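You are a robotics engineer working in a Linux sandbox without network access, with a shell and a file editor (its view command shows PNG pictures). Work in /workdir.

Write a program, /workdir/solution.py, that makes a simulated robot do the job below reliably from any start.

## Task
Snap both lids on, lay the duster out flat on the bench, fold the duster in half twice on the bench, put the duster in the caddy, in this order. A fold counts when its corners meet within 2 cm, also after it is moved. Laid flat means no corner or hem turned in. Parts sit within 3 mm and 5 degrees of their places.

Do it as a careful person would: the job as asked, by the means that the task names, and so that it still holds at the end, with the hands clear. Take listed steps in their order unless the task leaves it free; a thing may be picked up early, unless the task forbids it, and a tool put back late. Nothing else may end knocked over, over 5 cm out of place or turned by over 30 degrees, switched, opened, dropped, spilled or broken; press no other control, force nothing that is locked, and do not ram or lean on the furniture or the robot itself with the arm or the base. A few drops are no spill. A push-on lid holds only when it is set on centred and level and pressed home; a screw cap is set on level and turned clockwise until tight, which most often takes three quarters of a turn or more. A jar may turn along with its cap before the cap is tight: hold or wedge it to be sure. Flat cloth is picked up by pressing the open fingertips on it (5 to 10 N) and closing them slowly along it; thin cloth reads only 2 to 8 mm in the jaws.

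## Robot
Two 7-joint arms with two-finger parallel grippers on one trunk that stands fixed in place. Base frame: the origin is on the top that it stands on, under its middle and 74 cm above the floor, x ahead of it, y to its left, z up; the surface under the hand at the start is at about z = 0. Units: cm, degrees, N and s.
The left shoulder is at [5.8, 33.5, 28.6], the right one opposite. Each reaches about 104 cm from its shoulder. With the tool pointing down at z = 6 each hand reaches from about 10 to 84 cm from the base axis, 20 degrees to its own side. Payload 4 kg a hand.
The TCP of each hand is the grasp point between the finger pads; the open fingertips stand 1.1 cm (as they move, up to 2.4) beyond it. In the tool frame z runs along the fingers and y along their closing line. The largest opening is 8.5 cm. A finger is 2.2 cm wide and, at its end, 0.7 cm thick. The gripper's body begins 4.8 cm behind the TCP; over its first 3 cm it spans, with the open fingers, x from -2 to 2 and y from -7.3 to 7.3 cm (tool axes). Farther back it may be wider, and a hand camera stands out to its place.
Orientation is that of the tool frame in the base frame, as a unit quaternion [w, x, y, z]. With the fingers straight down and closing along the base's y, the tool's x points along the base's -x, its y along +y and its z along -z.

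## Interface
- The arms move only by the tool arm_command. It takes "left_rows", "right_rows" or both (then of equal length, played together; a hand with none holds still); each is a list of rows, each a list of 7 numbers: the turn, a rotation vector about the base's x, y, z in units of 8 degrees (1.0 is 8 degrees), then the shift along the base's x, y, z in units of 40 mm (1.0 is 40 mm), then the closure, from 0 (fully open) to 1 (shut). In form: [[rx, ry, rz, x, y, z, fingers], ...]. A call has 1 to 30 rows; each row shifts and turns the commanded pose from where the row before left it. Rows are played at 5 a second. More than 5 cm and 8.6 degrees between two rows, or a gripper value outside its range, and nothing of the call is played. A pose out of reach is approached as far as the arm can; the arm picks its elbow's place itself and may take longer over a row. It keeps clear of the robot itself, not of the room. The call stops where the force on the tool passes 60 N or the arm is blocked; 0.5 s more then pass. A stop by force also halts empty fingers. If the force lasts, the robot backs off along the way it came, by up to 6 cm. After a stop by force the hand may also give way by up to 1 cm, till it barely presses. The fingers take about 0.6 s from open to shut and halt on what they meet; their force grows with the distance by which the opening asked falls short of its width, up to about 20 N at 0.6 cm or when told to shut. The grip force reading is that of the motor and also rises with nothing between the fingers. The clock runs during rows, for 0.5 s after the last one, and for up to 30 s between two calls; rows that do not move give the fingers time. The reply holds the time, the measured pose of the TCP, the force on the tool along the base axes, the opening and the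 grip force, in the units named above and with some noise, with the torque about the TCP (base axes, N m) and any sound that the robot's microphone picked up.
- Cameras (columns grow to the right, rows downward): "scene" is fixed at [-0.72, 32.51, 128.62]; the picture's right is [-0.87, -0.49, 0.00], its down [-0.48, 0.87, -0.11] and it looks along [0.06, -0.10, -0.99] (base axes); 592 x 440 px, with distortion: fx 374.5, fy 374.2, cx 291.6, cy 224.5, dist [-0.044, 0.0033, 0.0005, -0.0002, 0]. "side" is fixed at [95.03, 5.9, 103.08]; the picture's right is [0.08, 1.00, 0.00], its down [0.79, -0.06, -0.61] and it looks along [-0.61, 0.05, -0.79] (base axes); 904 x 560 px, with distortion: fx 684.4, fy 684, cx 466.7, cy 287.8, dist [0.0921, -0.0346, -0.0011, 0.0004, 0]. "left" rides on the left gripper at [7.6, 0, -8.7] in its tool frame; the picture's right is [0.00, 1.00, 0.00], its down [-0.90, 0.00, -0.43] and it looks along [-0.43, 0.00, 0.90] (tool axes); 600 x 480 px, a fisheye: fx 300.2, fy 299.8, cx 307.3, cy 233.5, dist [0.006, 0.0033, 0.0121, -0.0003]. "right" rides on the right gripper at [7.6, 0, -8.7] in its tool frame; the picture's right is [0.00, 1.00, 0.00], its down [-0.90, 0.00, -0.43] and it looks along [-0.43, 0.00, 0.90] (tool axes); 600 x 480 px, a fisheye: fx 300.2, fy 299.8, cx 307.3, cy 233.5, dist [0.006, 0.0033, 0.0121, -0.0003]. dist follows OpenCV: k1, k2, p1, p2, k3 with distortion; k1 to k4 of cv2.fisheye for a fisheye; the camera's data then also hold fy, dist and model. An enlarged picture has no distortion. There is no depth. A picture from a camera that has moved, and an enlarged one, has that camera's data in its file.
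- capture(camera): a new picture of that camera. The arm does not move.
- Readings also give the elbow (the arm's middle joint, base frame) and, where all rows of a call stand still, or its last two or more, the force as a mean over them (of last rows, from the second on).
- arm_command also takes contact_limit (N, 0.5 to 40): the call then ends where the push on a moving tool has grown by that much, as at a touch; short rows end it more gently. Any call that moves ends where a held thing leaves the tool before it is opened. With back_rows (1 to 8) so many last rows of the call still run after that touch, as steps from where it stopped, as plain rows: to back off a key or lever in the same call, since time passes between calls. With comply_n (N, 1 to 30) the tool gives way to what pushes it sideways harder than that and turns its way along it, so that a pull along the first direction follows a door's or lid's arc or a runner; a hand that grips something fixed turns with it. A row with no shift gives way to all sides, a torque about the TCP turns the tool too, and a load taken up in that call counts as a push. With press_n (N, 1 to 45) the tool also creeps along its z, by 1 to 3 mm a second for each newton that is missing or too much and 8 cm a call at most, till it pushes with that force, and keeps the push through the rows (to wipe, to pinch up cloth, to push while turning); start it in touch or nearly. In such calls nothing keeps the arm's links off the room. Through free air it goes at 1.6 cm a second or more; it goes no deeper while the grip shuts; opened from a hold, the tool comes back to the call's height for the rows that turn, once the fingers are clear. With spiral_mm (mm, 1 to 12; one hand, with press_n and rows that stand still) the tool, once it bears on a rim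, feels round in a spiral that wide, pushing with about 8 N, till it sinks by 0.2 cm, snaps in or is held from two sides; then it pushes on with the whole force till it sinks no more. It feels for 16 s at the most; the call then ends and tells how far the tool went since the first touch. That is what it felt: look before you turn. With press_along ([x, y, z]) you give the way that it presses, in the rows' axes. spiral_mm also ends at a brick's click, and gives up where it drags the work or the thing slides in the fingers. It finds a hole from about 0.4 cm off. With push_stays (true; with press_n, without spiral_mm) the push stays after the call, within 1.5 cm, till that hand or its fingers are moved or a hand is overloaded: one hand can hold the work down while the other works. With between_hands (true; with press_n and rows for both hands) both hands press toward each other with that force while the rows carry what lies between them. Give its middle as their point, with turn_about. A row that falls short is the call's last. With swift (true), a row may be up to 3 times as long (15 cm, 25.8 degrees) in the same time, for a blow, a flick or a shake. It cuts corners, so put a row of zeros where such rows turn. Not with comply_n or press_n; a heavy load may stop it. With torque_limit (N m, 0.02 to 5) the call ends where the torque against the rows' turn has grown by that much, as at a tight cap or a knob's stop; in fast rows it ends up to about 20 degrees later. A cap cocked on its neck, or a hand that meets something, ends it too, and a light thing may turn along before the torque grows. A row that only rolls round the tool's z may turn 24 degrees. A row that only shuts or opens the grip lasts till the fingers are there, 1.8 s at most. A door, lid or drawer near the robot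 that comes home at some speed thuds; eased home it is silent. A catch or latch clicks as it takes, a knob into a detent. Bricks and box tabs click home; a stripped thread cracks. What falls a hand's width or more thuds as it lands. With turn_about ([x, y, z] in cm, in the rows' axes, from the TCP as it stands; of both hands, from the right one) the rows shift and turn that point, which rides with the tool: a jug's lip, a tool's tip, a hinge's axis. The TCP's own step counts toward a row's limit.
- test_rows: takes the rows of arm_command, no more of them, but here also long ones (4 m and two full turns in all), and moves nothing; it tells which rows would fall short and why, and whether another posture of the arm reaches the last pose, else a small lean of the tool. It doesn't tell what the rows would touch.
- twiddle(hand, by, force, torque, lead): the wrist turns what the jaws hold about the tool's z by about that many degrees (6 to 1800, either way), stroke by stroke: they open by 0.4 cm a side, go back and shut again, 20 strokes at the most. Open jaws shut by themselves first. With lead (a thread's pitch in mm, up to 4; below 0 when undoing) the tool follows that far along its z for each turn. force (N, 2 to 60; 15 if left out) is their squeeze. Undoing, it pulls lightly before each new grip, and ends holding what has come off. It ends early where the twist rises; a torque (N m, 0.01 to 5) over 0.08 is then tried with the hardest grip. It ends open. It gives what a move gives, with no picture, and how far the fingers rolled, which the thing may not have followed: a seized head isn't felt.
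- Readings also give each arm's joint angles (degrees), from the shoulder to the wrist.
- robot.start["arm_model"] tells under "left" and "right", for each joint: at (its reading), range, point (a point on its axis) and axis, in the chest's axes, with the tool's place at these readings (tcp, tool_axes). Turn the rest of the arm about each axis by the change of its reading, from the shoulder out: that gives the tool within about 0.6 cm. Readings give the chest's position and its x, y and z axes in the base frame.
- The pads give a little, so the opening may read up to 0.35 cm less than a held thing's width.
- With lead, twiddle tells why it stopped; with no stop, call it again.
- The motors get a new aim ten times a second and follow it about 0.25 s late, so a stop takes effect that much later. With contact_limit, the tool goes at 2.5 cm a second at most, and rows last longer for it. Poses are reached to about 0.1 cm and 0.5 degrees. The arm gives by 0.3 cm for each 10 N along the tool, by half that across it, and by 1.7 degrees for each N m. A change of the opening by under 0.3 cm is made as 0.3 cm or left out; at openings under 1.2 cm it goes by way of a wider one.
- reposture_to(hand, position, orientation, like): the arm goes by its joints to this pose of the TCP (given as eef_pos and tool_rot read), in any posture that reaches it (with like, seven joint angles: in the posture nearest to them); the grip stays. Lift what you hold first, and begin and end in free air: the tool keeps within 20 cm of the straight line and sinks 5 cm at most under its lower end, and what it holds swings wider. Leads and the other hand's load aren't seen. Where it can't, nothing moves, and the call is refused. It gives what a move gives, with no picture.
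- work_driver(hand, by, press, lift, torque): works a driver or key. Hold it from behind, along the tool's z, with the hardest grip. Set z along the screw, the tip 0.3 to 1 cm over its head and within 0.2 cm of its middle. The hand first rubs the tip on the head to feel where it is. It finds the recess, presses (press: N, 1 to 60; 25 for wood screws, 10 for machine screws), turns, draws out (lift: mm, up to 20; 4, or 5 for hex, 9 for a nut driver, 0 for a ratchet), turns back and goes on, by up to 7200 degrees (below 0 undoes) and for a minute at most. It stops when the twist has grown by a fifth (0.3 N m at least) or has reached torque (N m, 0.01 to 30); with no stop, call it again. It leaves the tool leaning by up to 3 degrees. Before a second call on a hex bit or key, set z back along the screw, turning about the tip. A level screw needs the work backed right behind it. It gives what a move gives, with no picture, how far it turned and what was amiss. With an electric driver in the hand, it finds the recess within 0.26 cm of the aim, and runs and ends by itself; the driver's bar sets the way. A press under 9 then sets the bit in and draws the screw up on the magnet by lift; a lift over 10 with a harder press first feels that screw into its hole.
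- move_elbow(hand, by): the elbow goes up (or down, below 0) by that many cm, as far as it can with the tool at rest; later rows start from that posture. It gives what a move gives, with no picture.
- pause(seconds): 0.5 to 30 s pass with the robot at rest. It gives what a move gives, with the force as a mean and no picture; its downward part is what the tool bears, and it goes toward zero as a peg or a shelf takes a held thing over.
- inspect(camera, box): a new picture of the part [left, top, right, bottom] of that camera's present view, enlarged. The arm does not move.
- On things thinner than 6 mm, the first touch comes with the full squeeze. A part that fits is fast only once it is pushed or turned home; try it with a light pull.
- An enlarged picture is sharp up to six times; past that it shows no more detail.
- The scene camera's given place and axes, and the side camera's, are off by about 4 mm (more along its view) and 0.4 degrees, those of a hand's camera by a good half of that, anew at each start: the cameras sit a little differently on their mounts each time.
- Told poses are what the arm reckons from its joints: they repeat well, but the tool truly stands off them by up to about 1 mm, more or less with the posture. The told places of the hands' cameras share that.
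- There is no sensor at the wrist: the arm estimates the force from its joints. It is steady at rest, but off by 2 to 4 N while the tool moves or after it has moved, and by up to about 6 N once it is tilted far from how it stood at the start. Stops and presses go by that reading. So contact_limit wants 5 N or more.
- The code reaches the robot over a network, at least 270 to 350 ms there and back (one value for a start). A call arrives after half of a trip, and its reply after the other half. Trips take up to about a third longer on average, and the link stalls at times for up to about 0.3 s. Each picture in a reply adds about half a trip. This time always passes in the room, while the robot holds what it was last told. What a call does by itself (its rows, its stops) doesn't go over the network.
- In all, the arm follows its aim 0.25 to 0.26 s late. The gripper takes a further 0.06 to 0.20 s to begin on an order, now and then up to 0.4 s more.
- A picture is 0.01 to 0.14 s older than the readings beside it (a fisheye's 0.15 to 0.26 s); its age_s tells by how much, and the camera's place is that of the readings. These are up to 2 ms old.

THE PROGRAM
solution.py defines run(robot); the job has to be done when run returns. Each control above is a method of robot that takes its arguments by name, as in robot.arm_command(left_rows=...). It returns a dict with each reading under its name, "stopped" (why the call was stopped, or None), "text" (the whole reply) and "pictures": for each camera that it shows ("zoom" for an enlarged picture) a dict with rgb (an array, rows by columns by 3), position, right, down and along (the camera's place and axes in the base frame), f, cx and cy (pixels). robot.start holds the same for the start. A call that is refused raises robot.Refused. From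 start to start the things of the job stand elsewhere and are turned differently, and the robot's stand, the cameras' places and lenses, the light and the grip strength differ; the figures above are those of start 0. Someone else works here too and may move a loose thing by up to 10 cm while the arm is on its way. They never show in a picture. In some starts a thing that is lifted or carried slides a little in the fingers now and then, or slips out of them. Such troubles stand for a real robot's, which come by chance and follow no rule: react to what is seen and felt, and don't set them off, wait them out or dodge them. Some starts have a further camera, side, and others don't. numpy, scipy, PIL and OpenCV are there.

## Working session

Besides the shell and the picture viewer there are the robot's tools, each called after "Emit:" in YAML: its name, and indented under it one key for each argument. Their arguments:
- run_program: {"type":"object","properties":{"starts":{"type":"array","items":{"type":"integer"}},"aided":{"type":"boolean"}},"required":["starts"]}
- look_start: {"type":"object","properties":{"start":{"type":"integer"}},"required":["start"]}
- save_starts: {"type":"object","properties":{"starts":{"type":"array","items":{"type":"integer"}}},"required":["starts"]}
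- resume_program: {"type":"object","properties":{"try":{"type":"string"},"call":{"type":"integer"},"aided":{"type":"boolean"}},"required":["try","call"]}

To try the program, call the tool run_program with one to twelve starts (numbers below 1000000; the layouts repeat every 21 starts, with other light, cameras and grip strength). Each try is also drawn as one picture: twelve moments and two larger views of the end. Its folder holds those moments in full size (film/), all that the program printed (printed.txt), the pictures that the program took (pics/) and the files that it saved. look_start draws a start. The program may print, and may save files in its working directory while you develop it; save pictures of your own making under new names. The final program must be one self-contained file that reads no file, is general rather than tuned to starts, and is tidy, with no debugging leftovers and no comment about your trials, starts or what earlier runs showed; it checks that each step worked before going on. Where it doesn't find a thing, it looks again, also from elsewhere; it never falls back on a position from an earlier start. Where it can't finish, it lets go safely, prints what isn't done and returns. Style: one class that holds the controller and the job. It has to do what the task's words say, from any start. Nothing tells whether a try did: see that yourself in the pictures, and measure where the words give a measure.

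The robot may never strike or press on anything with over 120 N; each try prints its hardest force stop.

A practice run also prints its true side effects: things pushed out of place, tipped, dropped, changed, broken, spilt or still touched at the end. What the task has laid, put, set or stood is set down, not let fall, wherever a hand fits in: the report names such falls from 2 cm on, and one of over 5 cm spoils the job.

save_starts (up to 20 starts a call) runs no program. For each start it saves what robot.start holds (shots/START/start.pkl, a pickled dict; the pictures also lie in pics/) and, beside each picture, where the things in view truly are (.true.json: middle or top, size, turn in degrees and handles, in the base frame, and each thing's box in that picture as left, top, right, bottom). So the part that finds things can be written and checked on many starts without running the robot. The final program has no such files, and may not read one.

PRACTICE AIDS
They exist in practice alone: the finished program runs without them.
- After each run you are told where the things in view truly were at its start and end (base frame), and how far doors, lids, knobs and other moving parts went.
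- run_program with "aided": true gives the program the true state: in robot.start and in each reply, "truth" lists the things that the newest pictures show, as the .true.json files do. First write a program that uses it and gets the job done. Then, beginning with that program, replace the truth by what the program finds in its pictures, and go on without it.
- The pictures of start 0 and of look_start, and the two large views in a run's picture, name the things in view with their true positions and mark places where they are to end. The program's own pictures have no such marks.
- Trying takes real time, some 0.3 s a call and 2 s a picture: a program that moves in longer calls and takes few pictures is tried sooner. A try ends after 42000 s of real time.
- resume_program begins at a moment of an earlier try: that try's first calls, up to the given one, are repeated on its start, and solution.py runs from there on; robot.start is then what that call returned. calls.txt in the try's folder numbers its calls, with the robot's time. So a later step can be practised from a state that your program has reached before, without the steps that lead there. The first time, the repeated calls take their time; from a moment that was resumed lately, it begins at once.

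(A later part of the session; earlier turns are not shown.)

```bash
cd /workdir && cat src/edge.py
```

```text
    # ------------------------------------------------------------------ working at the bench's edge

    def bring_out(self, end, axis, length, width):
        """Slide the duster till one end of it, which faces along an axis, juts over the bench's edge."""
        middle = end - length / 2 * axis
        goal = np.array([self.front_edge + overhang_of(length) - length / 2, self.free_y(width)])
        if width > 0.7 * SIDE:
            row = end - (4.5 if goal[0] > middle[0] - 0.5 else length - 4.5) * axis
            spots = {hand: row + SIGN[hand] * (width / 2 - 4.5) * left_of(axis) for hand in HANDS}
        elif length > 0.7 * SIDE:
            spots = {hand: middle + SIGN[hand] * (length / 2 - 3.3) * axis for hand in HANDS}
        else:
            spots = {'left': middle}
        return self.slide(spots, middle, goal, -bearing(axis), bearing(axis), 1.2 - length * width / SIDE ** 2 / 2)

    def scoop_legs(self, ys, layers, yaws=(-90.0, 90.0)):
        """Legs that bring one finger of each hand {hand: y} up under cloth that juts over the edge, and shut on it; or None."""
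        sine, cosine = np.sin(np.radians(SCOOP_PITCH)), np.cos(np.radians(SCOOP_PITCH))
        yaws = {hand: self.yaw_for(hand, [self.front_edge, ys[hand]], yaw) for hand, yaw in zip(HANDS, yaws)}
        stages = [(4.5, SCOOP, 6.0), (4.5, SCOOP, 0.0)] + [(0.3 + 0.8 * share, SCOOP * share, 0.0) for share in np.linspace(1, 0, 13)]
        legs = []
        for out, opening, rise in stages:
            x = self.front_edge + out - opening / 2 * cosine + 0.5 * sine
            height = 0.7 + LAYER * layers + rise - (0.75 + opening) * sine
            aims = self.tip_poses({hand: (np.array([x, ys[hand]]), yaws[hand]) for hand in HANDS}, height, opening,
                                  {hand: tilt_of(legs[-1][hand]) for hand in HANDS} if legs else None, (SCOOP_PITCH, 0.0))
            if aims is None:
                return None
            legs.append({**aims, 'step': 2.0 if len(legs) < 2 else 0.8})
        return legs

    def scoop(self, legs, thickest=SCOOP):
        """Take cloth by its faces, along scoop_legs. True if each hand holds it, and no lump of it; else they have let go."""
        if legs is None:
            return False
        shut = self.move(*legs, {'rows': 4})
        self.du('shut'); self.note('PINCH scoop', 0, [self.opening(h) for h in HANDS], [round(tilt_of(self.aim[h])) for h in HANDS])  #DEV
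        if shut and all(0.1 < self.opening(hand) < thickest for hand in HANDS):
            return True
        self.move(*legs[::-2])
        return False

    def corner_seen(self, hand, guess, far, height):
        """Where the near or far corner on a hand's side lies, as that hand's camera shows it from close by."""
        view = self.picture(hand)
        mask, _ = cloth_mask(view, height)
        corner = guess if mask is None else corner_of(mask, guess, np.array([1 if far else -1, SIGN[hand]]))
        self.dump(view, 'corner', [corner], low=guess - 10, high=guess + 10, outline=None if mask is None else outline_of(mask))  #DEV
        return corner

    def take_end(self, fars, layers, thickest=SCOOP):
        """Take the end that juts over the edge by its corners, which lie about at fars. Gives the ys of the grips, or None."""
        legs = self.scoop_legs({hand: fars[hand][1] - SIGN[hand] * INSET for hand in HANDS}, layers)
        if legs is None or not self.move(*self.approach(legs[0]), {'rows': 1}):
            self.note('NOTE no scoop', legs is None)  #DEV
            return None
        fars = {hand: self.corner_seen(hand, fars[hand], True, 0.0) for hand in HANDS}
        self.note('NOTE far', [fars[h].round(1).tolist() for h in HANDS])  #DEV
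        ys = {hand: fars[hand][1] - SIGN[hand] * INSET for hand in HANDS}
        return ys if self.scoop(self.scoop_legs(ys, layers), thickest) else None

    def held_at(self, spots, height, pitch, step):
        """A leg that brings the shut fingertips to spots at a height, with the wrists pitched toward +x; or None."""
        aims = self.tip_poses({hand: (spots[hand], self.aim[hand][3]) for hand in HANDS}, height, 0.0, None, (pitch, 0.0), 1.0)
        return aims and {**aims, 'step': step}

    def letting_go(self, places, way, top, wide):
        """Legs that let go of cloth held by its faces, so that its end lies down along a way at the height top; or None.

        The trailing finger irons that end forward and pats it flat, while the leading one draws out from under it.
        """
        stages = ((-0.3, 1.6, 0.5, 10.0), (0.6, 1.8, 0.4, 0.0), (1.7, 2.0, 0.35, -6.0), (1.7, wide, 0.35, -6.0),
                  (1.7, wide, -self.var['pat'], -6.0), (1.7, wide, 7.0, -6.0))
        legs = []
        for ironed, opening, clearance, pitch in stages:
            moved = {hand: (xy + (ironed + opening / 2) * way, yaw) for hand, (xy, yaw) in places.items()}
            legs.append(self.tip_poses(moved, top + clearance, opening, None, pitch * way, 1.0))
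        if None in legs:
            return None
        return [*({**leg, 'step': 0.6, 'rows': 3} for leg in legs[:-1]), {'rows': 8}, {**legs[-1], 'step': 1.0}]

    def let_go(self, spots, layers):
        """Lay cloth that is held by its faces down at spots, with its end toward the robot, and let go."""
        legs = self.letting_go({hand: (spots[hand], self.aim[hand][3]) for hand in HANDS}, heading(180), LAYER * layers, 4.5)
        if not self.carry(HANDS, [legs and self.held_at(spots, 0.3 + LAYER * layers, -20.0, 0.6), {'rows': 2}]):
            return False
        self.du('held'); self.film('held')  #DEV
        self.move(*legs[:-1]); self.note('NOTE pat', [round(self.force(h)[2]) for h in HANDS], [self.aim[h][4:6].round().tolist() for h in HANDS]); legs = legs[-1:]  #DEV
        done = self.move(*legs)
        self.du('off')  #DEV
        return done

    def draw_in(self, span, hang):
        """Hang the duster out beyond the bench's edge and draw it in over that edge, which lays it smooth.

        Gives the spots, just ahead of the hands, at which all of it will lie on the bench; or None.
        """
        def spots(out):
            return {hand: np.array([self.front_edge + out, self.free_y(SIDE) + SIGN[hand] * span / 2]) for hand in HANDS}

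        stages = ((2.5, hang + 2.0, 0.0, 2.5), (2.5, 0.45 * hang, 0.0, 2.5), (-0.45 * hang, 2.5, -10.0, 2.0), (2.0 - hang, 1.5, -15.0, 2.0))
        legs = [self.held_at(spots(out), *stage) for out, *stage in stages]
        return spots(-1.2 - hang) if self.carry(HANDS, [legs[0], {'rows': 12}, *legs[1:]]) else None

    # ------------------------------------------------------------------ spreading

    def pinch_plan(self, spots, ridge, front, final, lay):
        """A plan to pinch a ridge up at spots {hand: xy}, carry the cloth and lay it down; or None.

        In the air the line from the right hand to the left turns to the bearing final, and the ridge into that line.
        """
        points = list(spots.values())
        span = distance(points[0], points[-1])
        line = bearing(spots['left'] - spots['right']) if span else ridge
        turn, twist = wrap(final - line, 360 if span else 180), wrap(ridge - line, 180)
        yaws = {}
        for hand, spot in spots.items():
            goal = lay['end'] + SIGN[hand] * span / 2 * heading(final)
            shift = (self.azimuth(hand, goal) - self.azimuth(hand, spot) - turn + twist) / 2
            yaws[hand] = self.yaw_for(hand, spot, line + twist + 90 * (1 + SIGN[hand]), 360 if 0 < span < 21 else 180, shift - 180)
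        grounds = [self.ground(spot) for spot in points]
        arms = [np.linspace(self.shoulder[hand][:2], spot, 30) for hand, spot in spots.items()]
        gap = np.linalg.norm(arms[0][:, None] - arms[-1][None], axis=2).min()
        if None in grounds or gap < 0.3 * span:
            return None
        low = self.tip_poses({hand: (spots[hand], yaws[hand]) for hand in spots}, max(grounds) + 0.8, PINCH)
        if low is None:
            return None
        plan = {'low': low, 'yaws': yaws, 'line': line, 'turn': turn, 'swing': turn - twist, 'span': max(0.0, span - 0.3),
                'front': front, 'cost': low['cost'] + 0.5 * abs(twist) + 30 * (1 - gap / span if span else 0)}
        return self.routed(plan, middle_of(points) - front * PINCH / 2, lay)

    def drag_plan(self, outline, tip, caution):
        """A plan to hang the duster from one tip and draw it out along the bench, so that a corner trails."""
        end = np.array([38.0, min(self.free_y(SIDE) + 26, 50.0)])
        lay = {'end': end, 'way': heading(90), 'hang': 36.0, 'brush': 5.0, 'floor': 0.3}
        plans = []
        for ridge in bearing(tip['inward']) + np.array([0, 45, 90, 135]):
            spots = {'left': pinch_spot(outline, tip['point'], ridge, PINCH, caution)}
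            plans += [self.pinch_plan(spots, ridge, np.zeros(2), ridge + turn, lay) for turn in (0, 45)]
        return self.best_of(plans)

    def hang_plan(self, outline, ends, caution):
        """A plan to hang the duster from two points, between which its outline runs anticlockwise."""
        end = np.array([self.front_edge - 6.0, self.free_y(SIDE)])
        lay = {'end': end, 'way': heading(0), 'hang': SIDE - 4.5, 'brush': 5.0, 'floor': 0.25}
        line, plans = bearing(ends[1] - ends[0]), []
        for twist in (0, 45, -45, 90):
            spots = [pinch_spot(outline, point, line + twist, PINCH, caution) for point in ends]
            ridge = bearing(spots[1] - spots[0])
            front = heading(ridge - 90) * (twist == 0)
            if distance(*spots) > 12 + abs(twist) / 30:
                plans += [self.pinch_plan(dict(zip(HANDS, both)), ridge + twist, front, 90.0, lay) for both in (spots, spots[::-1])]
        return self.best_of(plans)

    def lay_out(self, plan):
        """With the duster pinched by a plan: lift it, pull it taut and lay it down. Gives how it was laid, or None."""
        hands, lay, legs = list(plan['yaws']), plan['lay'], plan['legs']
        if not self.carry(hands, plan['lift']):
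            return None
        if len(hands) == 2:
            span = self.pull_taut(plan)
            if SIDE - 6.0 < span < SIDE - 0.5 and all(map(self.holds, HANDS)):
                spots = self.draw_in(span, SIDE - 2.5)
                if spots is None or not self.carry(HANDS, [self.held_at(spots, 0.25, 0.0, 1.2)]):
                    return None
                self.release(HANDS, np.zeros(2))
                return {'way': heading(180), 'hands': 2}
            legs = self.laying(plan, span, **{**lay, 'end': lay['end'] + [0.0, max(0.0, span / 2 - SIDE / 2)]}) or legs
        if not self.carry(hands, [{'rows': 5}, *legs]):
            return None
        self.release(hands, lay['way'] * (len(hands) == 2))
        return {'way': lay['way'], 'hands': len(hands)}

    def lay_by_hem(self, ends):
        """Take the hem that faces the bench's edge by its faces, and lay the duster afresh. Gives how it was laid, or None."""
        width, axis = distance(*ends), -left_of(unit(ends[1] - ends[0]))
        if not self.bring_out(middle_of(ends), axis, SIDE - 4.0, width):
            return None
        ys = self.take_end({hand: np.array([self.front_edge + OVERHANG, self.free_y(width) + SIGN[hand] * width / 2]) for hand in HANDS}, 1)
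        if ys is None:
            return None
        lifted = self.held_at({hand: np.array([self.front_edge, ys[hand]]) for hand in HANDS}, 6.0, 15.0, 2.0)
        spots = self.carry(HANDS, [lifted]) and self.draw_in(SIDE - 2 * INSET - 0.3, SIDE - TAB)
        return {'way': heading(180), 'hands': 2} if spots and self.let_go(spots, 1) else None

    def draw_back(self, outline):
        """Slide a duster that hangs over the bench's edge farther onto the bench."""
        inner = outline + 4.5 * np.array([unit(outline.mean(axis=0) - point) for point in outline])
        spots = {hand: inner[np.argmax(inner @ [-1.0, 0.6 * SIGN[hand]])] for hand in HANDS}
        if distance(*spots.values()) < 19.0:
            spots = {'left': inner[np.argmin(inner[:, 0])]}
        middle = middle_of(spots.values())
        self.slide(spots, middle, middle - [np.clip(middle[0] - 24.0, 3.0, 10.0), 0.0], 0.0, 0.0)

    def spread(self, near):
        """Work the duster flat: hang it from ever better points of a hem, till it is held by two corners."""
        laid, misses, barren, by_hem, drawn = None, 0, 0, 0, False
        for attempt in range(self.var['tries']):
            self.outline = outline = self.see_cloth(near)
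            near, area = outline.mean(axis=0), area_of(outline)
            corner, hem = flat_faults(outline)
            self.du('look'); self.note('SHAPE', attempt, 'area', round(area), 'faults', round(corner, 2), round(hem, 2), 'misses', misses, 't', self.reading['clock'])  #DEV
            jutting = outline[:, 0].max() > self.front_edge - 0.2
            if corner < self.var['corner'] and hem < self.var['hem'] and not jutting:
                self.dump(self.seen, 'flat', outline=outline)  #DEV
                return outline
            drawn = jutting and not drawn
            if drawn:
                self.note('NOTE draw back'); self.dump(self.seen, 'back', outline=outline)  #DEV
                self.draw_back(outline)
                continue
            ends = front_hem(outline) if laid and laid['way'][0] < -0.5 and by_hem < 2 else None
            if ends is not None:
                self.note('NOTE by hem'); self.dump(self.seen, 'hem', ends, outline=outline)  #DEV
                laid, by_hem, near = self.lay_by_hem(ends), by_hem + 1, np.array([39.0, self.free_y(SIDE)])
                continue
            barren = 0 if area > 0.7 * SIDE ** 2 else barren + 1
            caution, hang = 0.6 * (misses % 3), misses < 3 and (barren % 6 or not barren)
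            plans = itertools.chain((self.hang_plan(outline, ends, caution) for ends in hold_points(outline, laid) if hang),
                                    (self.drag_plan(outline, tip, caution) for tip in drag_tips(outline, laid, misses)))
            plan = next(filter(None, plans), None)
            if plan is None:
                raise RuntimeError('the duster lies out of reach')
            hands = list(plan['yaws'])
            if not self.pinch(plan) or min(map(self.opening, hands)) < 0.15:
                self.move({**{hand: self.shifted(hand, z=-1.5) for hand in hands}, 'step': 1.0})
                self.release(hands, plan['front'])
                misses += 1
                continue
            laid, misses, by_hem = self.lay_out(plan), 0, 0
            near = np.array([38.0, self.free_y(SIDE) + 6 * (len(hands) == 1)])
        raise RuntimeError('the duster is not spread out flat')

    # ------------------------------------------------------------------ folding and stowing

    def square_up(self, outline, layers, facing):
        """Bring the end of the duster that faces about this way out over the edge; gives its corners then, or None."""
        length, width = SIDE / (1 + (layers == 4)), SIDE / (1 + (layers > 1))
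        for _ in range(3):
            quad = fit_quad(outline)
            middles = (quad + np.roll(quad, -1, 0)) / 2
            end, back = max(zip(middles, np.roll(middles, 2, 0)),
                            key=lambda pair: unit(pair[0] - pair[1]) @ facing - 0.3 * abs(distance(*pair) - length))
            axis = unit(end - back)
            if end[0] > self.front_edge + overhang_of(length):
                end = back + max(length, distance(end, back)) * axis
            if abs(end[0] - self.front_edge - overhang_of(length)) + abs(axis[1]) * width / 2 < 0.9 and end[1] > self.free_y(width) - 1.5:
                return quad
            if not self.bring_out(end, axis, length, width):
                return None
            self.outline = outline = self.see_cloth(np.array([self.front_edge - length / 2, self.free_y(width)]), LAYER * (layers + 1))
            self.du('slid'); self.dump(self.seen, 'slid', outline=outline); self.note('SIDES slid', fit_quad(outline).round(1).tolist())  #DEV
            facing = heading(0)
        return None

    def fold_over(self, ys, nears, layers):
        """With the far end in the hands at ys: lay its corners on the near ones. True if that was done.

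        Layers cling once they touch, so the crease has to be in its place while the upper one still hangs.
        """
        stages = ((0.3, 2.0, 20.0), (3.5, 6.5, 0.0), (7.5, 11.0, -30.0), (11.0, 11.5, -30.0), (15.0, 11.5, -15.0))
        rise = [self.held_at({hand: np.array([self.front_edge - inward, ys[hand]]) for hand in HANDS}, height, pitch, 1.2)
                for inward, height, pitch in stages]
        if not self.carry(HANDS, [*rise, {'rows': 2}]):
            return False
        self.du('top'); self.film('top')  #DEV
        ends, tabs = {}, []
        for hand in HANDS:
            near = self.corner_seen(hand, nears[hand], False, LAYER * layers)
            tabs.append(np.clip(SIDE - (self.front_edge + 0.7 - near[0]), 1.0, 4.0))
            ends[hand] = near + [tabs[-1], -SIGN[hand] * INSET]
            self.note('NOTE near', near.round(1), 'tab', round(tabs[-1], 1))  #DEV
        heights = (SIDE / 2 - 0.5 - np.mean(tabs), 9.0, 6.0, 3.0)
        fall = [self.held_at({hand: ends[hand] + [max(height - self.var['lead'], 0.4 * height), 0.0] for hand in HANDS}, height, -25.0, 0.9)
                for height in heights]
        return self.carry(HANDS, fall) and self.let_go(ends, 2 * layers)

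    def fold(self, outline, layers):
        """Fold the duster, which lies in so many layers, in half. Gives its outline then, or None if that failed."""
        for thickest in (0.65, 0.65, SCOOP, SCOOP):
            quad = self.square_up(outline, layers, heading(10))
            if quad is None:
                return None
            quad = quad[np.argsort(quad[:, 0])]
            nears, fars = (dict(zip(HANDS, pair[np.argsort(-pair[:, 1])])) for pair in (quad[:2], quad[2:]))
            ys = self.take_end(fars, layers, thickest)
            if ys and not self.fold_over(ys, nears, layers):
                return None
            self.outline = outline = self.see_cloth(np.array([35.0 if ys else 42.0, quad[:, 1].mean()]), LAYER * (2 * layers + 1))
            if ys:
                self.dump(self.seen, f'fold{layers}', outline=outline); self.gaps(f'fold{layers}', heading(180)); self.note('SIDES', side_lengths(fit_quad(outline)).round(1))  #DEV
                return outline
        return None

    def tray_lays(self):
        """Ways to lay the folded duster in the tray that leave the fingers room to let go, each after its cost."""
        hang = SIDE / 2 - TAB
        for side, askew, along, across in itertools.product(range(4), (0, -8, 8, -16, 16), (0, -2.5, 2.5), (0, -1.2, 1.2)):
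            room = TRAY_SIZE / 2 - (SIDE / 4 + 0.3) * np.abs(heading(askew)).sum()
            middle = np.array([along, across]) - 1.1 * heading(90 * side)
            if (np.abs(middle) < room).all() and (np.abs(middle + 3.2 * heading(90 * side)) < room).all():
                way = heading(self.caddy[2] + 90 * side + askew)
                end = from_caddy(self.caddy, TRAY_MIDDLE + middle) + (hang - SIDE / 4) * way
                yield (0.5 * abs(askew) + abs(along) + 3 * abs(across) + 6 * (side % 2),
                       {'end': end, 'way': way, 'hang': hang, 'brush': 1.0, 'floor': TRAY_FLOOR + 0.8, 'pitch': 20.0, 'pace': 1.2})

    def stow_plans(self, ys, yaws):
        """Plans to take the folded duster by its open side at ys, with hands turned by yaws, and lay it in the tray."""
        scoop = self.scoop_legs(ys, 4, yaws)
        span, start = ys['left'] - ys['right'], np.array([self.front_edge, middle_of(ys.values())])
        for (cost, lay), about in itertools.product(self.tray_lays() if scoop else (), (-90, 90)):
            turn = about + wrap(bearing(lay['way']) - about, 180)
            plan = {'low': scoop[0], 'scoop': scoop, 'yaws': {hand: scoop[-1][hand][3] for hand in HANDS},
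                    'line': 90.0, 'turn': turn, 'swing': turn, 'span': span, 'cost': cost + 0.1 * abs(turn)}
            places = {hand: (lay['end'] + SIGN[hand] * span / 2 * heading(90 + turn), yaw + turn) for hand, yaw in plan['yaws'].items()}
            plan['off'] = abs(turn) < 100 and self.letting_go(places, lay['way'], TRAY_FLOOR + 4 * LAYER, 3.0)
            if plan['off']:
                yield self.routed(plan, start, lay, LIDS_TOP)

    def stow(self, outline):
        """Carry the folded duster into the caddy. Gives its outline then, or None if that failed."""
        facing = heading(180)
        for _ in range(3):
            quad, facing = self.square_up(outline, 4, facing), heading(0)
            if quad is None:
                return None
            low, high = np.sort(quad[np.argsort(quad[:, 0])[2:], 1])
            ys = {'left': high - INSET, 'right': low + INSET}
            plans = (self.best_of(self.stow_plans(ys, yaws)) for yaws in ((-90.0, 90.0), (90.0, 90.0), (-90.0, -90.0)))
            plan = next(filter(None, plans), None)
            if plan is None:
                raise RuntimeError('the caddy is out of reach')
            if self.move(*self.approach(plan['low'])) and self.scoop(plan['scoop']):
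                if not self.carry(HANDS, [*plan['lift'], {'rows': 5}]):
                    return None
                self.gaps('hang', plan['lay']['way']); self.film('hang')  #DEV
                if not self.carry(HANDS, [*plan['legs'], {'rows': 2}]):
                    return None
                self.gaps('laid', plan['lay']['way'])  #DEV
                self.move(*plan['off'])
                self.outline = outline = self.see_cloth(from_caddy(self.caddy, TRAY_MIDDLE), TRAY_FLOOR + 5 * LAYER)
                self.gaps('stow', plan['lay']['way']); self.dump(self.seen, 'stow', low=(14, -56), high=(60, 12), outline=outline)  #DEV
                return outline
            self.outline = outline = self.see_cloth(np.array([48.0, (low + high) / 2]), 5 * LAYER)
        return None
```

```bash
cd /workdir && cat fake.py && cat sm.sh fe.py f6.sh && ls runs | tail -15 && ls runs/060_start14 | head -60
```

```text
"""Kinematic stand-in used to catch slips of the pen before a real run."""
import pickle, sys, os, glob, numpy as np, importlib.util
from scipy.spatial.transform import Rotation as R
class Fake:
    class Refused(Exception): pass
    def __init__(s, start, pkls):
        s.start = pickle.load(open(f'/workdir/shots/{start}/start.pkl','rb')); s.r = dict(s.start); s.pk = pkls; s.k = 0
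        s.r['clock']=0
        import json; t=json.load(open(f'/workdir/shots/{start}/pics/000_scene.true.json')); s.start['truth']=t if isinstance(t,list) else t['things']
    def arm_command(s, left_rows=None, right_rows=None, **o):
        r = s.r = dict(s.r); r['stopped']=None; r['text']=''
        for h, rows in (('left',left_rows),('right',right_rows)):
            if not rows: continue
            assert 0<len(rows)<=30
            w,x,y,z=r[h+'_tool_rot']; q=R.from_quat([x,y,z,w]); p=np.array(r[h+'_eef_pos'],float)
            for row in rows:
                assert np.linalg.norm(row[:3])*8<=8.6 and np.linalg.norm(row[3:6])*4<=5.0 and 0<=row[6]<=1,row
                q=R.from_rotvec(np.array(row[:3])*8,degrees=True)*q; p=p+4*np.array(row[3:6])
            x,y,z,w=q.as_quat(); r[h+'_tool_rot']=[w,x,y,z]; r[h+'_eef_pos']=p.tolist()
            wd=r[h+'_gripper_width']=round(max(0.5,(1-rows[-1][6])*8.53),2); r[h+'_grip_force']=20
            r[h+'_contact_force']=[0,0,max(0,32*(np.sqrt(5.715**2-(wd/2-.6)**2)-3.305+0.12-p[2]))]
        r['clock']=round(r['clock']+0.85+0.2*len(left_rows or right_rows),1)
        return r
    def test_rows(s, **k): return {'text':'every row is in reach'}
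    def reposture_to(s, **k): return s.r
    def capture(s, camera):
        if camera=='side': return {'pictures':{'side':s.start['pictures']['side']}}
        d=pickle.load(open(s.pk[min(s.k,len(s.pk)-1)],'rb')); s.k+=1
        return {'pictures':{camera:d['pic']},'truth':d['truth']}
    def inspect(s, camera, box): return {'pictures':{'zoom':s.start['pictures']['scene']}}
if __name__=='__main__':
    pk=[os.path.abspath(p) for p in sys.argv[2:]]
    d='/tmp/fk/'+os.environ.get('N','000')+'_start'+sys.argv[1]; os.makedirs(d,exist_ok=True); os.chdir(d); [os.remove(f) for f in glob.glob('*')]
    sp=importlib.util.spec_from_file_location('sol','/workdir/solution.py'); m=importlib.util.module_from_spec(sp); sp.loader.exec_module(m)
    m.run(Fake(int(sys.argv[1]),pk))
#!/bin/bash
# one line of spreading and one of folding for each start of a run
for d in $(ls -d runs/$1_start* | sort -V); do echo -n "${d##*start}:"; awk '
$1=="SHAPE"{printf " a%s", $4; if($4>880) printf "[%.1f,%.1f]", $6, $7}
$1=="SPAN"{printf "(%.0f)", $3} $1=="SLIP"{printf "!"} $1=="TEST"{printf "T"}
/^NOTE by hem/{printf "H"} /^NOTE draw back/{printf "B"} /^NOTE no/{printf "<no %s>", $3}
/^SIDES slid/{printf " s"} /^PINCH scoop/{gsub(/[][,]/,""); printf "{%s %s}", $4, (NF>5?$5:"")}
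/^NOTE near/{printf " t%s", $NF}
/^GAPS/{printf " %s=%s", $2, $NF} /^VAR caddy/{printf " lane%s %s", $(NF-2), ($NF=="True"?"one":"")}
/^NOTE [A-Z]/{$1=""; printf " <%s>", $0}' $d/log.txt; echo; done
"""Signed fold errors (top minus bottom; x, y) at each stage, for left and right corner pairs."""
import sys,re,glob,ast,numpy as np
for d in sorted(sum((glob.glob(f'runs/{n}_start*') for n in sys.argv[1:]),[]),key=lambda d:(d[5:8],int(d.split('start')[1]))):
    L=open(d+'/log.txt').read().split('\n'); rec=None; out=[]
    for l in L:
        m=re.match(r'DUSTER (\w+) own (\[\[.*?\]\])',l)
        if m:
            c=np.array(ast.literal_eval(m[2]))
            if m[1]=='slid': slid=c; rec={'near':[]}
            elif rec is not None: rec[m[1]]=c
            if m[1]=='off' and rec and rec['near']:
                o=np.argsort(slid[:,0]); lo=o[:2][np.argsort(-slid[o[:2],1])]; hi=o[2:][np.argsort(-slid[o[2:],1])]
                f=lambda a:' '.join(f'{v:+.1f}' for v in np.ravel(a))
                s=f"ov {f(slid[hi,0]-55.5)} drawn {f(rec['shut'][lo,0]-slid[lo,0])} tabz {f(rec['held'][hi,2])} est {f([n[2] for n in rec['near']])}"
                if abs(slid[lo[0],1]-slid[lo[1],1])>20: s+=f" see {f(np.array(rec['near'])[:,:2]-rec['shut'][lo,:2])}"
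                s+=f" moved {f(rec['held'][lo,0]-rec['shut'][lo,0])} | ex {f((c[hi]-c[lo])[:,0])} ey {f((c[hi]-c[lo])[:,1])} z {c[:,2].max()}"
                print(d[5:].replace('_start','/'),s); rec=None
        m=re.match(r'NOTE near \[\s*(\S+)\s+(\S+?)\s*\] tab (\S+)',l)
        if m and rec is not None: rec['near'].append([float(v) for v in m.groups()])
#!/bin/bash
for n in "$@"; do d=$(ls -d runs/${n}_*); echo "== $d"; grep -E '^(NOTE|PLAN|VAR|DUSTER|PINCH|GAPS|SLIP|SIDES|TEST|SPAN|SHAPE)' $d/log.txt | sed -E 's/np.float64//g; s/array//g; s/ top [0-9.]*//; s/ open [0-9.]* sides.*//; s/ own//; s/  +/ /g; s/\[ /[/g; s/^GAPS //; s/^DUSTER //; s/[{}'"'"',]//g' | cut -c1-150; done
057_start13
058_start13
059_start13
060_start0
060_start10
060_start12
060_start14
060_start16
060_start18
060_start19
060_start2
060_start3
060_start4
060_start7
060_start9
calls.txt
film
film.png
log.txt
pics
printed.txt
solution.py
v01_plan.pkl
v01_plan.png
v02_plan.pkl
v02_plan.png
v03_plan.pkl
v03_plan.png
v04_plan.pkl
v04_plan.png
v05_hem.pkl
v05_hem.png
v06_flat.pkl
v06_flat.png
v07_slid.pkl
v07_slid.png
v08_corner.pkl
v08_corner.png
v09_corner.pkl
v09_corner.png
v10_fold1.pkl
v10_fold1.png
v11_slid.pkl
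v11_slid.png
v12_slid.pkl
v12_slid.png
v13_corner.pkl
v13_corner.png
v14_corner.pkl
v14_corner.png
v15_fold2.pkl
v15_fold2.png
v16_slid.pkl
v16_slid.png
v17_slid.pkl
v17_slid.png
v18_plan.pkl
v18_plan.png
v19_stow.pkl
v19_stow.png
```

```bash
cd /workdir && R=runs/060_start14; N=062 python3 fake.py 14 $R/v06_flat.pkl $R/v07_slid.pkl $R/v08_corner.pkl $R/v09_corner.pkl $R/v08_corner.pkl $R/v09_corner.pkl $R/v10_fold1.pkl $R/v12_slid.pkl $R/v13_corner.pkl $R/v14_corner.pkl $R/v13_corner.pkl $R/v14_corner.pkl $R/v15_fold2.pkl; grep -v '^  \.' /tmp/fk/062_start14/log.txt | cut -c1-160 | head -40; N=061 python3 fake.py 14 $R/v06_flat.pkl $R/v06_flat.pkl $R/v07_slid.pkl $R/v08_corner.pkl $R/v09_corner.pkl $R/v08_corner.pkl $R/v09_corner.pkl $R/v10_fold1.pkl $R/v12_slid.pkl $R/v13_corner.pkl $R/v14_corner.pkl $R/v13_corner.pkl $R/v14_corner.pkl $R/v15_fold2.pkl $R/v17_slid.pkl $R/v19_stow.pkl; grep -v '^  \.' /tmp/fk/061_start14/log.txt | cut -c1-160 | tail -8
```

```text
VAR {'skip': 1, 'lead': 1.0, 'stow': False}
VAR caddy [  33.3  -34.9 -152. ] lane 7.8 one False
REPOSTURE left [-35.7, 35.4, -67.5, 82.8, 32.5, 83.2, 148.3] clock: 0.0
left_eef_pos: [51.16, 30.69, 28.89]
left_tool_rot: [0.0, -0.001, 1.0, -0.001]
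left_contact_force: [0.0, 0.0, 0.0]
left_ft_torque: [0.0, 0.0, 0.0]
left_gripper_width: 8.53
left_grip_force: 0
REPOSTURE left [-35.7, 35.4, -67.5, 82.8, 32.5, 83.2, 148.3] 
DUSTER slid own [[26.7, 22.9, 1.4], [27.9, -8.2, 2.2], [57.7, -8.3, 0.8], [57.4, 22.4, 1.3]] open 0.99 top 2.2 sides 31.1 29.8 30.7 30.7 diag 44.0 42.5
SIDES slid [[25.8, 23.2], [26.5, -7.8], [57.6, -7.5], [57.3, 23.2]]
NOTE far [[57.3, 23.2], [57.6, -7.5]]
DUSTER shut own [[27.1, 23.0, 1.3], [28.2, -8.3, 2.3], [33.1, -8.5, 6.8], [32.7, 22.3, 6.8]] open 0.54 top 6.8 sides 31.3 6.7 30.8 7.9 diag 32.5 31.3
PINCH scoop 0 [0.5, 0.5] [0, -4]
DUSTER top own [[27.1, 23.0, 1.3], [28.2, -8.3, 2.3], [33.1, -8.5, 6.8], [32.7, 22.3, 6.8]] open 0.54 top 6.8 sides 31.3 6.7 30.8 7.9 diag 32.5 31.3
NOTE near [27.  22.9] tab 2.0
NOTE near [27.9 -8. ] tab 2.9
DUSTER held own [[27.1, 23.0, 1.3], [28.2, -8.3, 2.3], [33.1, -8.5, 6.8], [32.7, 22.3, 6.8]] open 0.54 top 6.8 sides 31.3 6.7 30.8 7.9 diag 32.5 31.3
NOTE pat [0, 0] [[6.0, 0.0], [6.0, 0.0]]
DUSTER off own [[27.1, 23.0, 1.3], [28.2, -8.3, 2.3], [33.1, -8.5, 6.8], [32.7, 22.3, 6.8]] open 0.54 top 6.8 sides 31.3 6.7 30.8 7.9 diag 32.5 31.3
REPOSTURE left [-35.7, 35.4, -67.5, 82.8, 32.5, 83.2, 148.3] 
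GAPS fold1 along [ 1.2 -0.  -1.5  0.4] across [-16.   15.3  15.9 -15.2] z [0.6 1.4 1.  0.5] top 1.6 max 1.7
SIDES [31.7 15.5 31.5 15.2]
REPOSTURE left [-35.7, 35.4, -67.5, 82.8, 32.5, 83.2, 148.3] 
DUSTER slid own [[57.6, 11.4, -1.1], [26.8, 11.1, 1.4], [26.2, 9.6, 0.6], [57.4, 10.5, 0.0]] open 0.5 top 1.7 sides 30.9 1.8 31.2 1.4 diag 31.5 30.6
SIDES slid [[26.1, 11.8], [26.3, -3.9], [57.8, -3.8], [57.0, 11.4]]
NOTE far [[57.0, 11.4], [57.8, -3.8]]
DUSTER shut own [[39.7, 3.5, 0.8], [27.4, 10.6, 1.3], [26.8, 9.1, 0.6], [33.5, 10.4, 6.3]] open 0.26 top 7.7 sides 14.2 1.8 8.9 10.8 diag 14.1 7.9
PINCH scoop 0 [0.5, 0.5] [-4, -10]
DUSTER top own [[39.7, 3.5, 0.8], [27.4, 10.6, 1.3], [26.8, 9.1, 0.6], [33.5, 10.4, 6.3]] open 0.26 top 7.7 sides 14.2 1.8 8.9 10.8 diag 14.1 7.9
NOTE near [27.2  9.3] tab 2.1
NOTE near [27.3 -4.1] tab 2.3
DUSTER held own [[39.7, 3.5, 0.8], [27.4, 10.6, 1.3], [26.8, 9.1, 0.6], [33.5, 10.4, 6.3]] open 0.26 top 7.7 sides 14.2 1.8 8.9 10.8 diag 14.1 7.9
NOTE pat [0, 0] [[6.0, 8.0], [6.0, -8.0]]
DUSTER off own [[39.7, 3.5, 0.8], [27.4, 10.6, 1.3], [26.8, 9.1, 0.6], [33.5, 10.4, 6.3]] open 0.26 top 7.7 sides 14.2 1.8 8.9 10.8 diag 14.1 7.9
REPOSTURE left [-35.7, 35.4, -67.5, 82.8, 32.5, 83.2, 148.3] 
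GAPS fold2 along [-0.4 -0.1  0.6 -0.1] across [-0.3 -1.1  0.7  0.6] z [2.5 1.  0.3 2. ] top 2.8 max 2.6
SIDES [16.  16.  15.2 15.7]
DUSTER slid own [[57.3, -3.7, 2.1], [57.5, -4.4, 0.8], [58.1, -2.5, 0.3], [57.4, -3.0, 1.8]] open 0.26 top 2.8 sides 1.5 2.1 1.7 0.8 diag 2.3 1.7
SIDES slid [[41.8, 11.8], [42.0, -3.8], [57.3, -3.8], [57.8, 11.8]]
REPOSTURE left [-35.7, 35.4, -67.5, 82.8, 32.5, 83.2, 148.3] 
DUSTER slid own [[23.7, -27.8, 0.7], [24.1, -30.8, 0.8], [25.7, -28.5, 1.9], [24.6, -27.9, 0.9]] open 0.27 top 3.6 sides 3.0 3.0 1.6 0.9 diag 2.4 2.9
SIDES slid [[24.4, -27.5], [28.5, -43.7], [43.9, -34.5], [36.8, -21.0]]
REPOSTURE left [-35.7, 35.4, -67.5, 82.8, 32.5, 83.2, 148.3] 
DUSTER slid own [[23.7, -27.8, 0.7], [24.1, -30.8, 0.8], [25.7, -28.5, 1.9], [24.6, -27.9, 0.9]] open 0.27 top 3.6 sides 3.0 3.0 1.6 0.9 diag 2.4 2.9
SIDES slid [[24.4, -27.5], [28.5, -43.7], [43.9, -34.5], [36.8, -21.0]]
```

Emit:
resume_program:
  try: "060_start14"
  call: 77
  aided: true

```text
start 14: the program ran to its end; ended at 450 s after 85 calls; force stops 0; side effects: none; picture: runs/061_start14/film.png
truly, at the start (base frame, cm): pot lid middle [47.8, -39.7, 3.0], turned -152.0 degrees; pot lid middle [29.0, -49.6, 3.0], turned -152.0 degrees; duster middle [23.5, -3.5, 2.4], its own corners [[29.7, -3.1, 0.1], [31.5, -10.8, 0.9], [20.5, 0.4, 5.5], [27.0, 5.7, 0.1]], 19% lying open; bench top [16.5, 25.0, 0.0], turned -90.0 degrees; caddy top [31.6, -31.7, 0.6], turned 28.0 degrees; caddy middle [33.3, -34.9, 2.3], turned -152.0 degrees
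truly, at the end (base frame, cm): pot lid middle [47.8, -39.7, 3.0], turned -152.0 degrees; pot lid middle [29.0, -49.6, 3.0], turned -152.0 degrees; duster middle [47.9, 3.8, -1.0], its own corners [[56.6, 11.3, -7.8], [33.3, 11.4, 0.1], [33.1, 11.1, 1.1], [56.8, 11.1, -7.4]], 39% lying open; caddy top [31.6, -31.7, 0.6], turned 28.0 degrees; caddy middle [33.3, -34.9, 2.3], turned -152.0 degrees
fold failed
```

Emit:
resume_program:
  try: "060_start14"
  call: 77
  aided: true

```text
start 14: the program ran to its end; ended at 433 s after 68 calls; force stops 0; side effects: none; picture: runs/062_start14/film.png
truly, at the start (base frame, cm): pot lid middle [47.8, -39.7, 3.0], turned -152.0 degrees; pot lid middle [29.0, -49.6, 3.0], turned -152.0 degrees; duster middle [23.5, -3.5, 2.4], its own corners [[29.7, -3.1, 0.1], [31.5, -10.8, 0.9], [20.5, 0.4, 5.5], [27.0, 5.7, 0.1]], 19% lying open; bench top [16.5, 25.0, 0.0], turned -90.0 degrees; caddy top [31.6, -31.7, 0.6], turned 28.0 degrees; caddy middle [33.3, -34.9, 2.3], turned -152.0 degrees
truly, at the end (base frame, cm): pot lid middle [47.8, -39.7, 3.0], turned -152.0 degrees; pot lid middle [29.0, -49.6, 3.0], turned -152.0 degrees; duster middle [35.0, 5.3, 0.6], its own corners [[30.5, 12.3, 1.6], [27.2, 12.3, 0.2], [27.9, 12.5, 0.7], [30.5, 12.3, 2.5]], 25% lying open; bench top [16.5, 25.0, 0.0], turned -90.0 degrees; caddy top [31.6, -31.7, 0.6], turned 28.0 degrees; caddy middle [33.3, -34.9, 2.3], turned -152.0 degrees
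```

Emit:
resume_program:
  try: "060_start14"
  call: 77
  aided: true

```text
start 14: the program ran to its end; ended at 410 s after 59 calls; force stops 0; side effects: none; picture: runs/063_start14/film.png
truly, at the start (base frame, cm): pot lid middle [47.8, -39.7, 3.0], turned -152.0 degrees; pot lid middle [29.0, -49.6, 3.0], turned -152.0 degrees; duster middle [23.5, -3.5, 2.4], its own corners [[29.7, -3.1, 0.1], [31.5, -10.8, 0.9], [20.5, 0.4, 5.5], [27.0, 5.7, 0.1]], 19% lying open; bench top [16.5, 25.0, 0.0], turned -90.0 degrees; caddy top [31.6, -31.7, 0.6], turned 28.0 degrees; caddy middle [33.3, -34.9, 2.3], turned -152.0 degrees
truly, at the end (base frame, cm): pot lid middle [47.8, -39.7, 3.0], turned -152.0 degrees; pot lid middle [29.0, -49.6, 3.0], turned -152.0 degrees; duster middle [35.8, 3.7, 0.6], its own corners [[40.0, 3.6, 1.1], [29.1, 12.1, 0.4], [29.3, 12.1, 0.7], [33.5, 11.2, 1.5]], 24% lying open; bench top [16.5, 25.0, 0.0], turned -90.0 degrees; caddy top [31.6, -31.7, 0.6], turned 28.0 degrees; caddy middle [33.3, -34.9, 2.3], turned -152.0 degrees
```

```bash
cd /workdir; ./f6.sh 061 062 063; python3 fe.py 061 062 063
```

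```text
== runs/061_start14
VAR skip: 1 patall: True
VAR caddy [33.3 -34.9 -152. ] lane 7.8 one False
before [[23.2 22.8 1.4] [24.6 -8.3 2.1] [54.4 -8.2 0.8] [54.0 22.5 1.3]]
pressed [[22.4 22.4 0.1] [24.5 -7.3 0.1] [54.4 -8.2 0.9] [53.8 22.5 1.3]]
lifted [[22.5 22.4 0.7] [23.7 -7.8 1.2] [54.4 -8.2 0.9] [53.8 22.5 1.3]]
pressed [[22.5 22.4 0.7] [23.8 -7.8 1.3] [54.6 -8.1 0.0] [54.1 22.8 0.0]]
lifted [[22.5 22.4 0.7] [23.8 -7.8 1.3] [54.4 -8.2 0.8] [53.8 22.5 1.2]]
after [[22.5 22.4 0.7] [23.8 -7.8 1.3] [54.4 -8.2 0.8] [53.8 22.5 1.2]]
slid [[26.7 22.9 0.7] [27.4 -7.5 1.4] [58.2 -8.3 0.7] [57.9 22.4 1.2]]
SIDES slid [[26.2 23.2] [27.1 -7.7] [57.9 -7.6] [57.8 23.2]]
NOTE far [[57.7 22.5] [58.0 -7.9]]
shut [[26.9 22.9 0.7] [28.0 -7.7 1.5] [57.2 -7.7 3.4] [56.9 22.5 2.9]]
PINCH scoop 0 [0.16 0.16] [0 -4]
DUSTERown [[26.9 22.8 0.7] [28.0 -7.7 1.4] [39.8 -7.6 14.6] [39.9 22.5 14.1]] open 0.56 top 14.6 sides 30.5 17.7 30.1 18.7 diag 35.8 34.9
NOTE near [26.8 22.6] tab 1.8
NOTE near [27.9 -8.4] tab 2.9
held [[26.3 22.8 1.4] [28.0 -7.7 0.9] [29.8 -7.9 3.7] [28.1 22.1 3.8]]
NOTE pat [4 5] [[6.0 0.0] [6.0 0.0]]
off [[25.1 22.7 0.1] [27.7 -8.3 0.1] [27.9 -8.5 0.9] [25.1 22.4 0.3]]
fold1 along [1.3 -1.3 -1.5 1.3] across [-15.6 15.4 15.6 -15.3] z [0.1 0.1 0.9 0.3] max 0.8
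SIDES [31.1 15.7 31.5 15.5]
slid [[57.7 11.7 -0.2] [26.3 11.7 0.1] [26.1 11.5 0.9] [57.4 11.7 0.0]]
SIDES slid [[25.8 -3.7] [57.0 -3.5] [57.1 11.8] [25.9 12.0]]
slid [[58.2 11.5 -1.1] [27.3 11.4 0.1] [27.0 11.2 1.1] [58.3 11.4 -0.4]]
SIDES slid [[26.7 11.7] [26.8 -4.0] [57.8 -3.7] [58.0 11.6]]
NOTE far [[58.2 10.9] [58.6 -4.0]]
shut [[58.1 11.1 -0.4] [28.0 10.7 0.1] [27.8 10.5 1.1] [57.4 10.9 3.1]]
PINCH scoop 0 [1.04 0.44] [-4 -10]
slid [[57.6 11.2 -4.1] [29.7 11.3 0.1] [29.5 11.1 1.1] [57.7 11.1 -3.6]]
SIDES slid [[29.1 11.7] [29.4 -4.0] [55.9 -3.9] [56.9 11.4]]
slid [[57.1 11.5 -5.8] [31.3 11.4 0.1] [31.1 11.1 1.0] [57.3 11.3 -5.3]]
SIDES slid [[30.8 11.6] [30.8 -3.8] [55.9 -3.8] [56.4 11.6]]
slid [[56.6 11.3 -7.8] [33.3 11.4 0.1] [33.1 11.1 1.1] [56.8 11.1 -7.4]]
SIDES slid [[32.7 11.6] [32.8 -3.8] [56.3 -3.8] [56.3 11.7]]
== runs/062_start14
VAR skip: 1 lead: 1.0 stow: False
VAR caddy [33.3 -34.9 -152. ] lane 7.8 one False
slid [[27.0 22.9 1.3] [28.3 -8.2 2.2] [58.1 -8.2 0.8] [57.8 22.4 1.3]]
SIDES slid [[26.3 23.2] [26.9 -7.7] [57.9 -7.5] [57.7 23.2]]
NOTE far [[57.6 22.6] [58.0 -7.8]]
shut [[27.1 22.8 1.2] [29.0 -8.5 2.3] [57.1 -7.5 3.7] [56.8 22.7 2.6]]
PINCH scoop 0 [0.21 0.16] [0 -4]
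DUSTERown [[27.2 22.8 1.2] [29.0 -8.5 2.3] [39.6 -7.4 14.9] [40.2 22.7 13.7]] open 0.54 top 14.9 sides 31.4 16.5 30.1 18.0 diag 35.4 35.1
NOTE near [27. 22.6] tab 2.0
NOTE near [28. -8.4] tab 3.0
held [[26.9 22.6 1.7] [28.8 -8.6 1.9] [30.0 -8.0 3.8] [28.8 22.4 3.3]]
NOTE pat [2 5] [[6.0 0.0] [6.0 0.0]]
off [[25.8 22.6 0.1] [27.8 -8.7 0.6] [27.9 -8.4 0.8] [26.4 22.6 0.3]]
fold1 along [1.2 -0.8 -0.9 0.6] across [-15.6 15.7 15.4 -15.6] z [0.1 0.6 0.8 0.3] max 0.6
SIDES [31.3 15.6 31.6 15.3]
slid [[57.5 12.0 0.0] [25.8 11.4 0.6] [26.1 11.2 0.9] [57.4 11.5 0.2]]
SIDES slid [[25.8 11.7] [25.6 -3.9] [57.1 -3.1] [57.2 12.1]]
slid [[58.0 11.5 -1.1] [26.8 11.5 0.6] [27.1 11.3 0.9] [58.2 10.9 -0.4]]
SIDES slid [[26.2 -3.8] [57.7 -3.6] [58.1 11.6] [26.7 11.9]]
NOTE far [[58.2 11.1] [58.2 -3.9]]
shut [[56.9 11.0 0.0] [27.2 11.3 0.5] [27.8 11.3 1.0] [56.0 9.9 1.3]]
PINCH scoop 0 [0.29 0.88] [-4 -10]
NOTE far [[57.8 10.9] [58.4 -4.2]]
shut [[56.1 10.9 0.2] [27.9 11.6 0.5] [28.6 11.7 1.0] [56.1 10.0 0.1]]
PINCH scoop 0 [1.09 0.39] [-4 -10]
NOTE far [[58.3 10.5] [58.0 -4.2]]
shut [[55.6 9.8 0.2] [29.3 12.6 0.5] [30.0 12.7 1.0] [56.2 10.2 0.8]]
PINCH scoop 0 [1.12 0.36] [-4 -10]
DUSTERown [[41.1 9.6 10.9] [29.3 12.6 0.5] [30.0 12.7 1.1] [41.2 10.1 11.9]] open 0.26 top 14.0 sides 16.0 0.9 15.8 1.1 diag 15.1 16.7
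NOTE near [29.2 12.1] tab 4.0
NOTE near [28.4 -3. ] tab 3.3
held [[34.1 11.2 0.7] [28.6 12.5 0.4] [29.3 12.7 1.0] [34.0 11.7 1.2]]
NOTE pat [2 2] [[6.0 6.0] [3.0 -6.0]]
off [[30.5 12.3 1.6] [27.2 12.3 0.2] [27.9 12.5 0.7] [30.5 12.3 2.5]]
fold2 along [-1.5 1.8 1.1 -1.5] across [0.1 0.1 -0.1 0.1] z [1.6 0.2 0.7 2.5] max 4.0
SIDES [15.3 14.3 15.9 14.5]
== runs/063_start14
VAR skip: 1 lead: 3.0 stow: False
VAR caddy [33.3 -34.9 -152. ] lane 7.8 one False
slid [[27.1 22.9 1.4] [28.4 -8.3 2.2] [58.2 -8.2 0.8] [57.8 22.4 1.3]]
SIDES slid [[26.3 23.2] [26.9 -7.7] [57.9 -7.5] [57.7 23.2]]
NOTE far [[57.6 22.6] [58.0 -7.8]]
shut [[27.2 22.8 1.2] [28.9 -8.4 2.3] [57.1 -7.6 3.6] [56.9 22.6 2.9]]
PINCH scoop 0 [0.21 0.21] [0 -4]
DUSTERown [[27.3 22.8 1.3] [28.9 -8.5 2.3] [39.6 -7.5 14.9] [40.0 22.6 14.1]] open 0.54 top 14.9 sides 31.4 16.6 30.1 18.0 diag 35.4 35.1
NOTE near [27. 22.6] tab 2.0
NOTE near [27.9 -8.4] tab 2.9
held [[27.0 22.7 1.6] [28.6 -8.6 1.7] [29.7 -8.1 3.9] [28.7 22.2 3.6]]
NOTE pat [3 6] [[6.0 0.0] [6.0 0.0]]
off [[24.9 22.5 0.1] [27.9 -8.7 0.5] [27.8 -8.7 0.8] [25.0 22.2 0.3]]
fold1 along [1.5 -1.5 -1.4 1.4] across [-15.7 15.5 15.5 -15.4] z [0.1 0.5 0.8 0.3] max 0.4
SIDES [31.1 15.8 31.5 15.5]
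slid [[57.6 11.9 -0.2] [26.0 11.3 0.5] [26.0 11.3 0.8] [57.4 11.8 0.1]]
SIDES slid [[25.7 11.7] [25.9 -4.0] [57.2 -3.2] [57.2 12.1]]
slid [[58.1 11.4 -1.1] [27.0 11.4 0.5] [27.0 11.4 0.9] [58.3 11.3 -0.3]]
SIDES slid [[26.6 -3.8] [57.9 -3.8] [58.0 11.6] [26.6 11.9]]
NOTE far [[58.2 10.9] [58.4 -4.0]]
shut [[57.9 10.9 0.6] [27.1 11.4 0.5] [27.2 11.4 0.8] [57.3 11.0 2.6]]
PINCH scoop 0 [1.12 1.2] [-4 -10]
NOTE far [[58.6 10.9] [58.6 -4.1]]
shut [[57.8 10.6 -2.2] [28.5 11.8 0.5] [28.7 11.8 0.8] [57.4 10.8 -0.4]]
PINCH scoop 0 [0.29 0.31] [-4 -10]
DUSTERown [[43.9 1.2 2.7] [28.5 11.8 0.5] [28.7 11.8 0.8] [42.1 11.0 10.1]] open 0.28 top 12.9 sides 18.8 0.4 16.3 12.4 diag 18.6 16.7
NOTE near [28.5 11.4] tab 3.5
NOTE near [27.9 -3.9] tab 2.9
held [[40.8 3.9 1.6] [29.2 12.1 0.3] [29.4 12.2 0.5] [34.5 11.1 0.7]]
NOTE pat [1 1] [[6.0 6.0] [3.0 -6.0]]
off [[40.0 3.6 1.1] [29.1 12.1 0.4] [29.3 12.1 0.7] [33.5 11.2 1.5]]
fold2 along [-7. 3.9 3.7 -0.5] across [6.1 -2.3 -2.3 -1.4] z [1.1 0.4 0.7 1.5] max 13.8
SIDES [14. 15.5 14.1 15.6]
061/14 ov +2.4 +2.7 drawn +0.2 +0.6 tabz +3.8 +3.7 est +1.8 +2.9 see -0.1 -0.3 -0.1 -0.7 moved -0.6 +0.0 | ex +0.0 +0.2 ey -0.3 -0.2 z 0.9
062/14 ov +2.3 +2.6 drawn +0.1 +0.7 tabz +3.3 +3.8 est +2.0 +3.0 see -0.1 -0.2 -1.0 +0.1 moved -0.2 -0.2 | ex +0.6 +0.1 ey +0.0 +0.3 z 0.8
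062/14 ov +2.5 +2.7 drawn +2.5 +2.9 tabz +0.7 +1.2 est +4.0 +3.3 moved -0.7 -0.7 | ex +3.3 +2.6 ey +0.0 -0.2 z 2.5
063/14 ov +2.3 +2.7 drawn +0.1 +0.5 tabz +3.6 +3.9 est +2.0 +2.9 see -0.2 -0.2 -1.0 +0.0 moved -0.2 -0.3 | ex +0.1 -0.1 ey -0.3 +0.0 z 0.8
063/14 ov +2.6 +2.8 drawn +1.5 +1.7 tabz +1.6 +0.7 est +3.5 +2.9 moved +0.7 +0.7 | ex +10.9 +4.2 ey -8.5 -0.9 z 1.5
```

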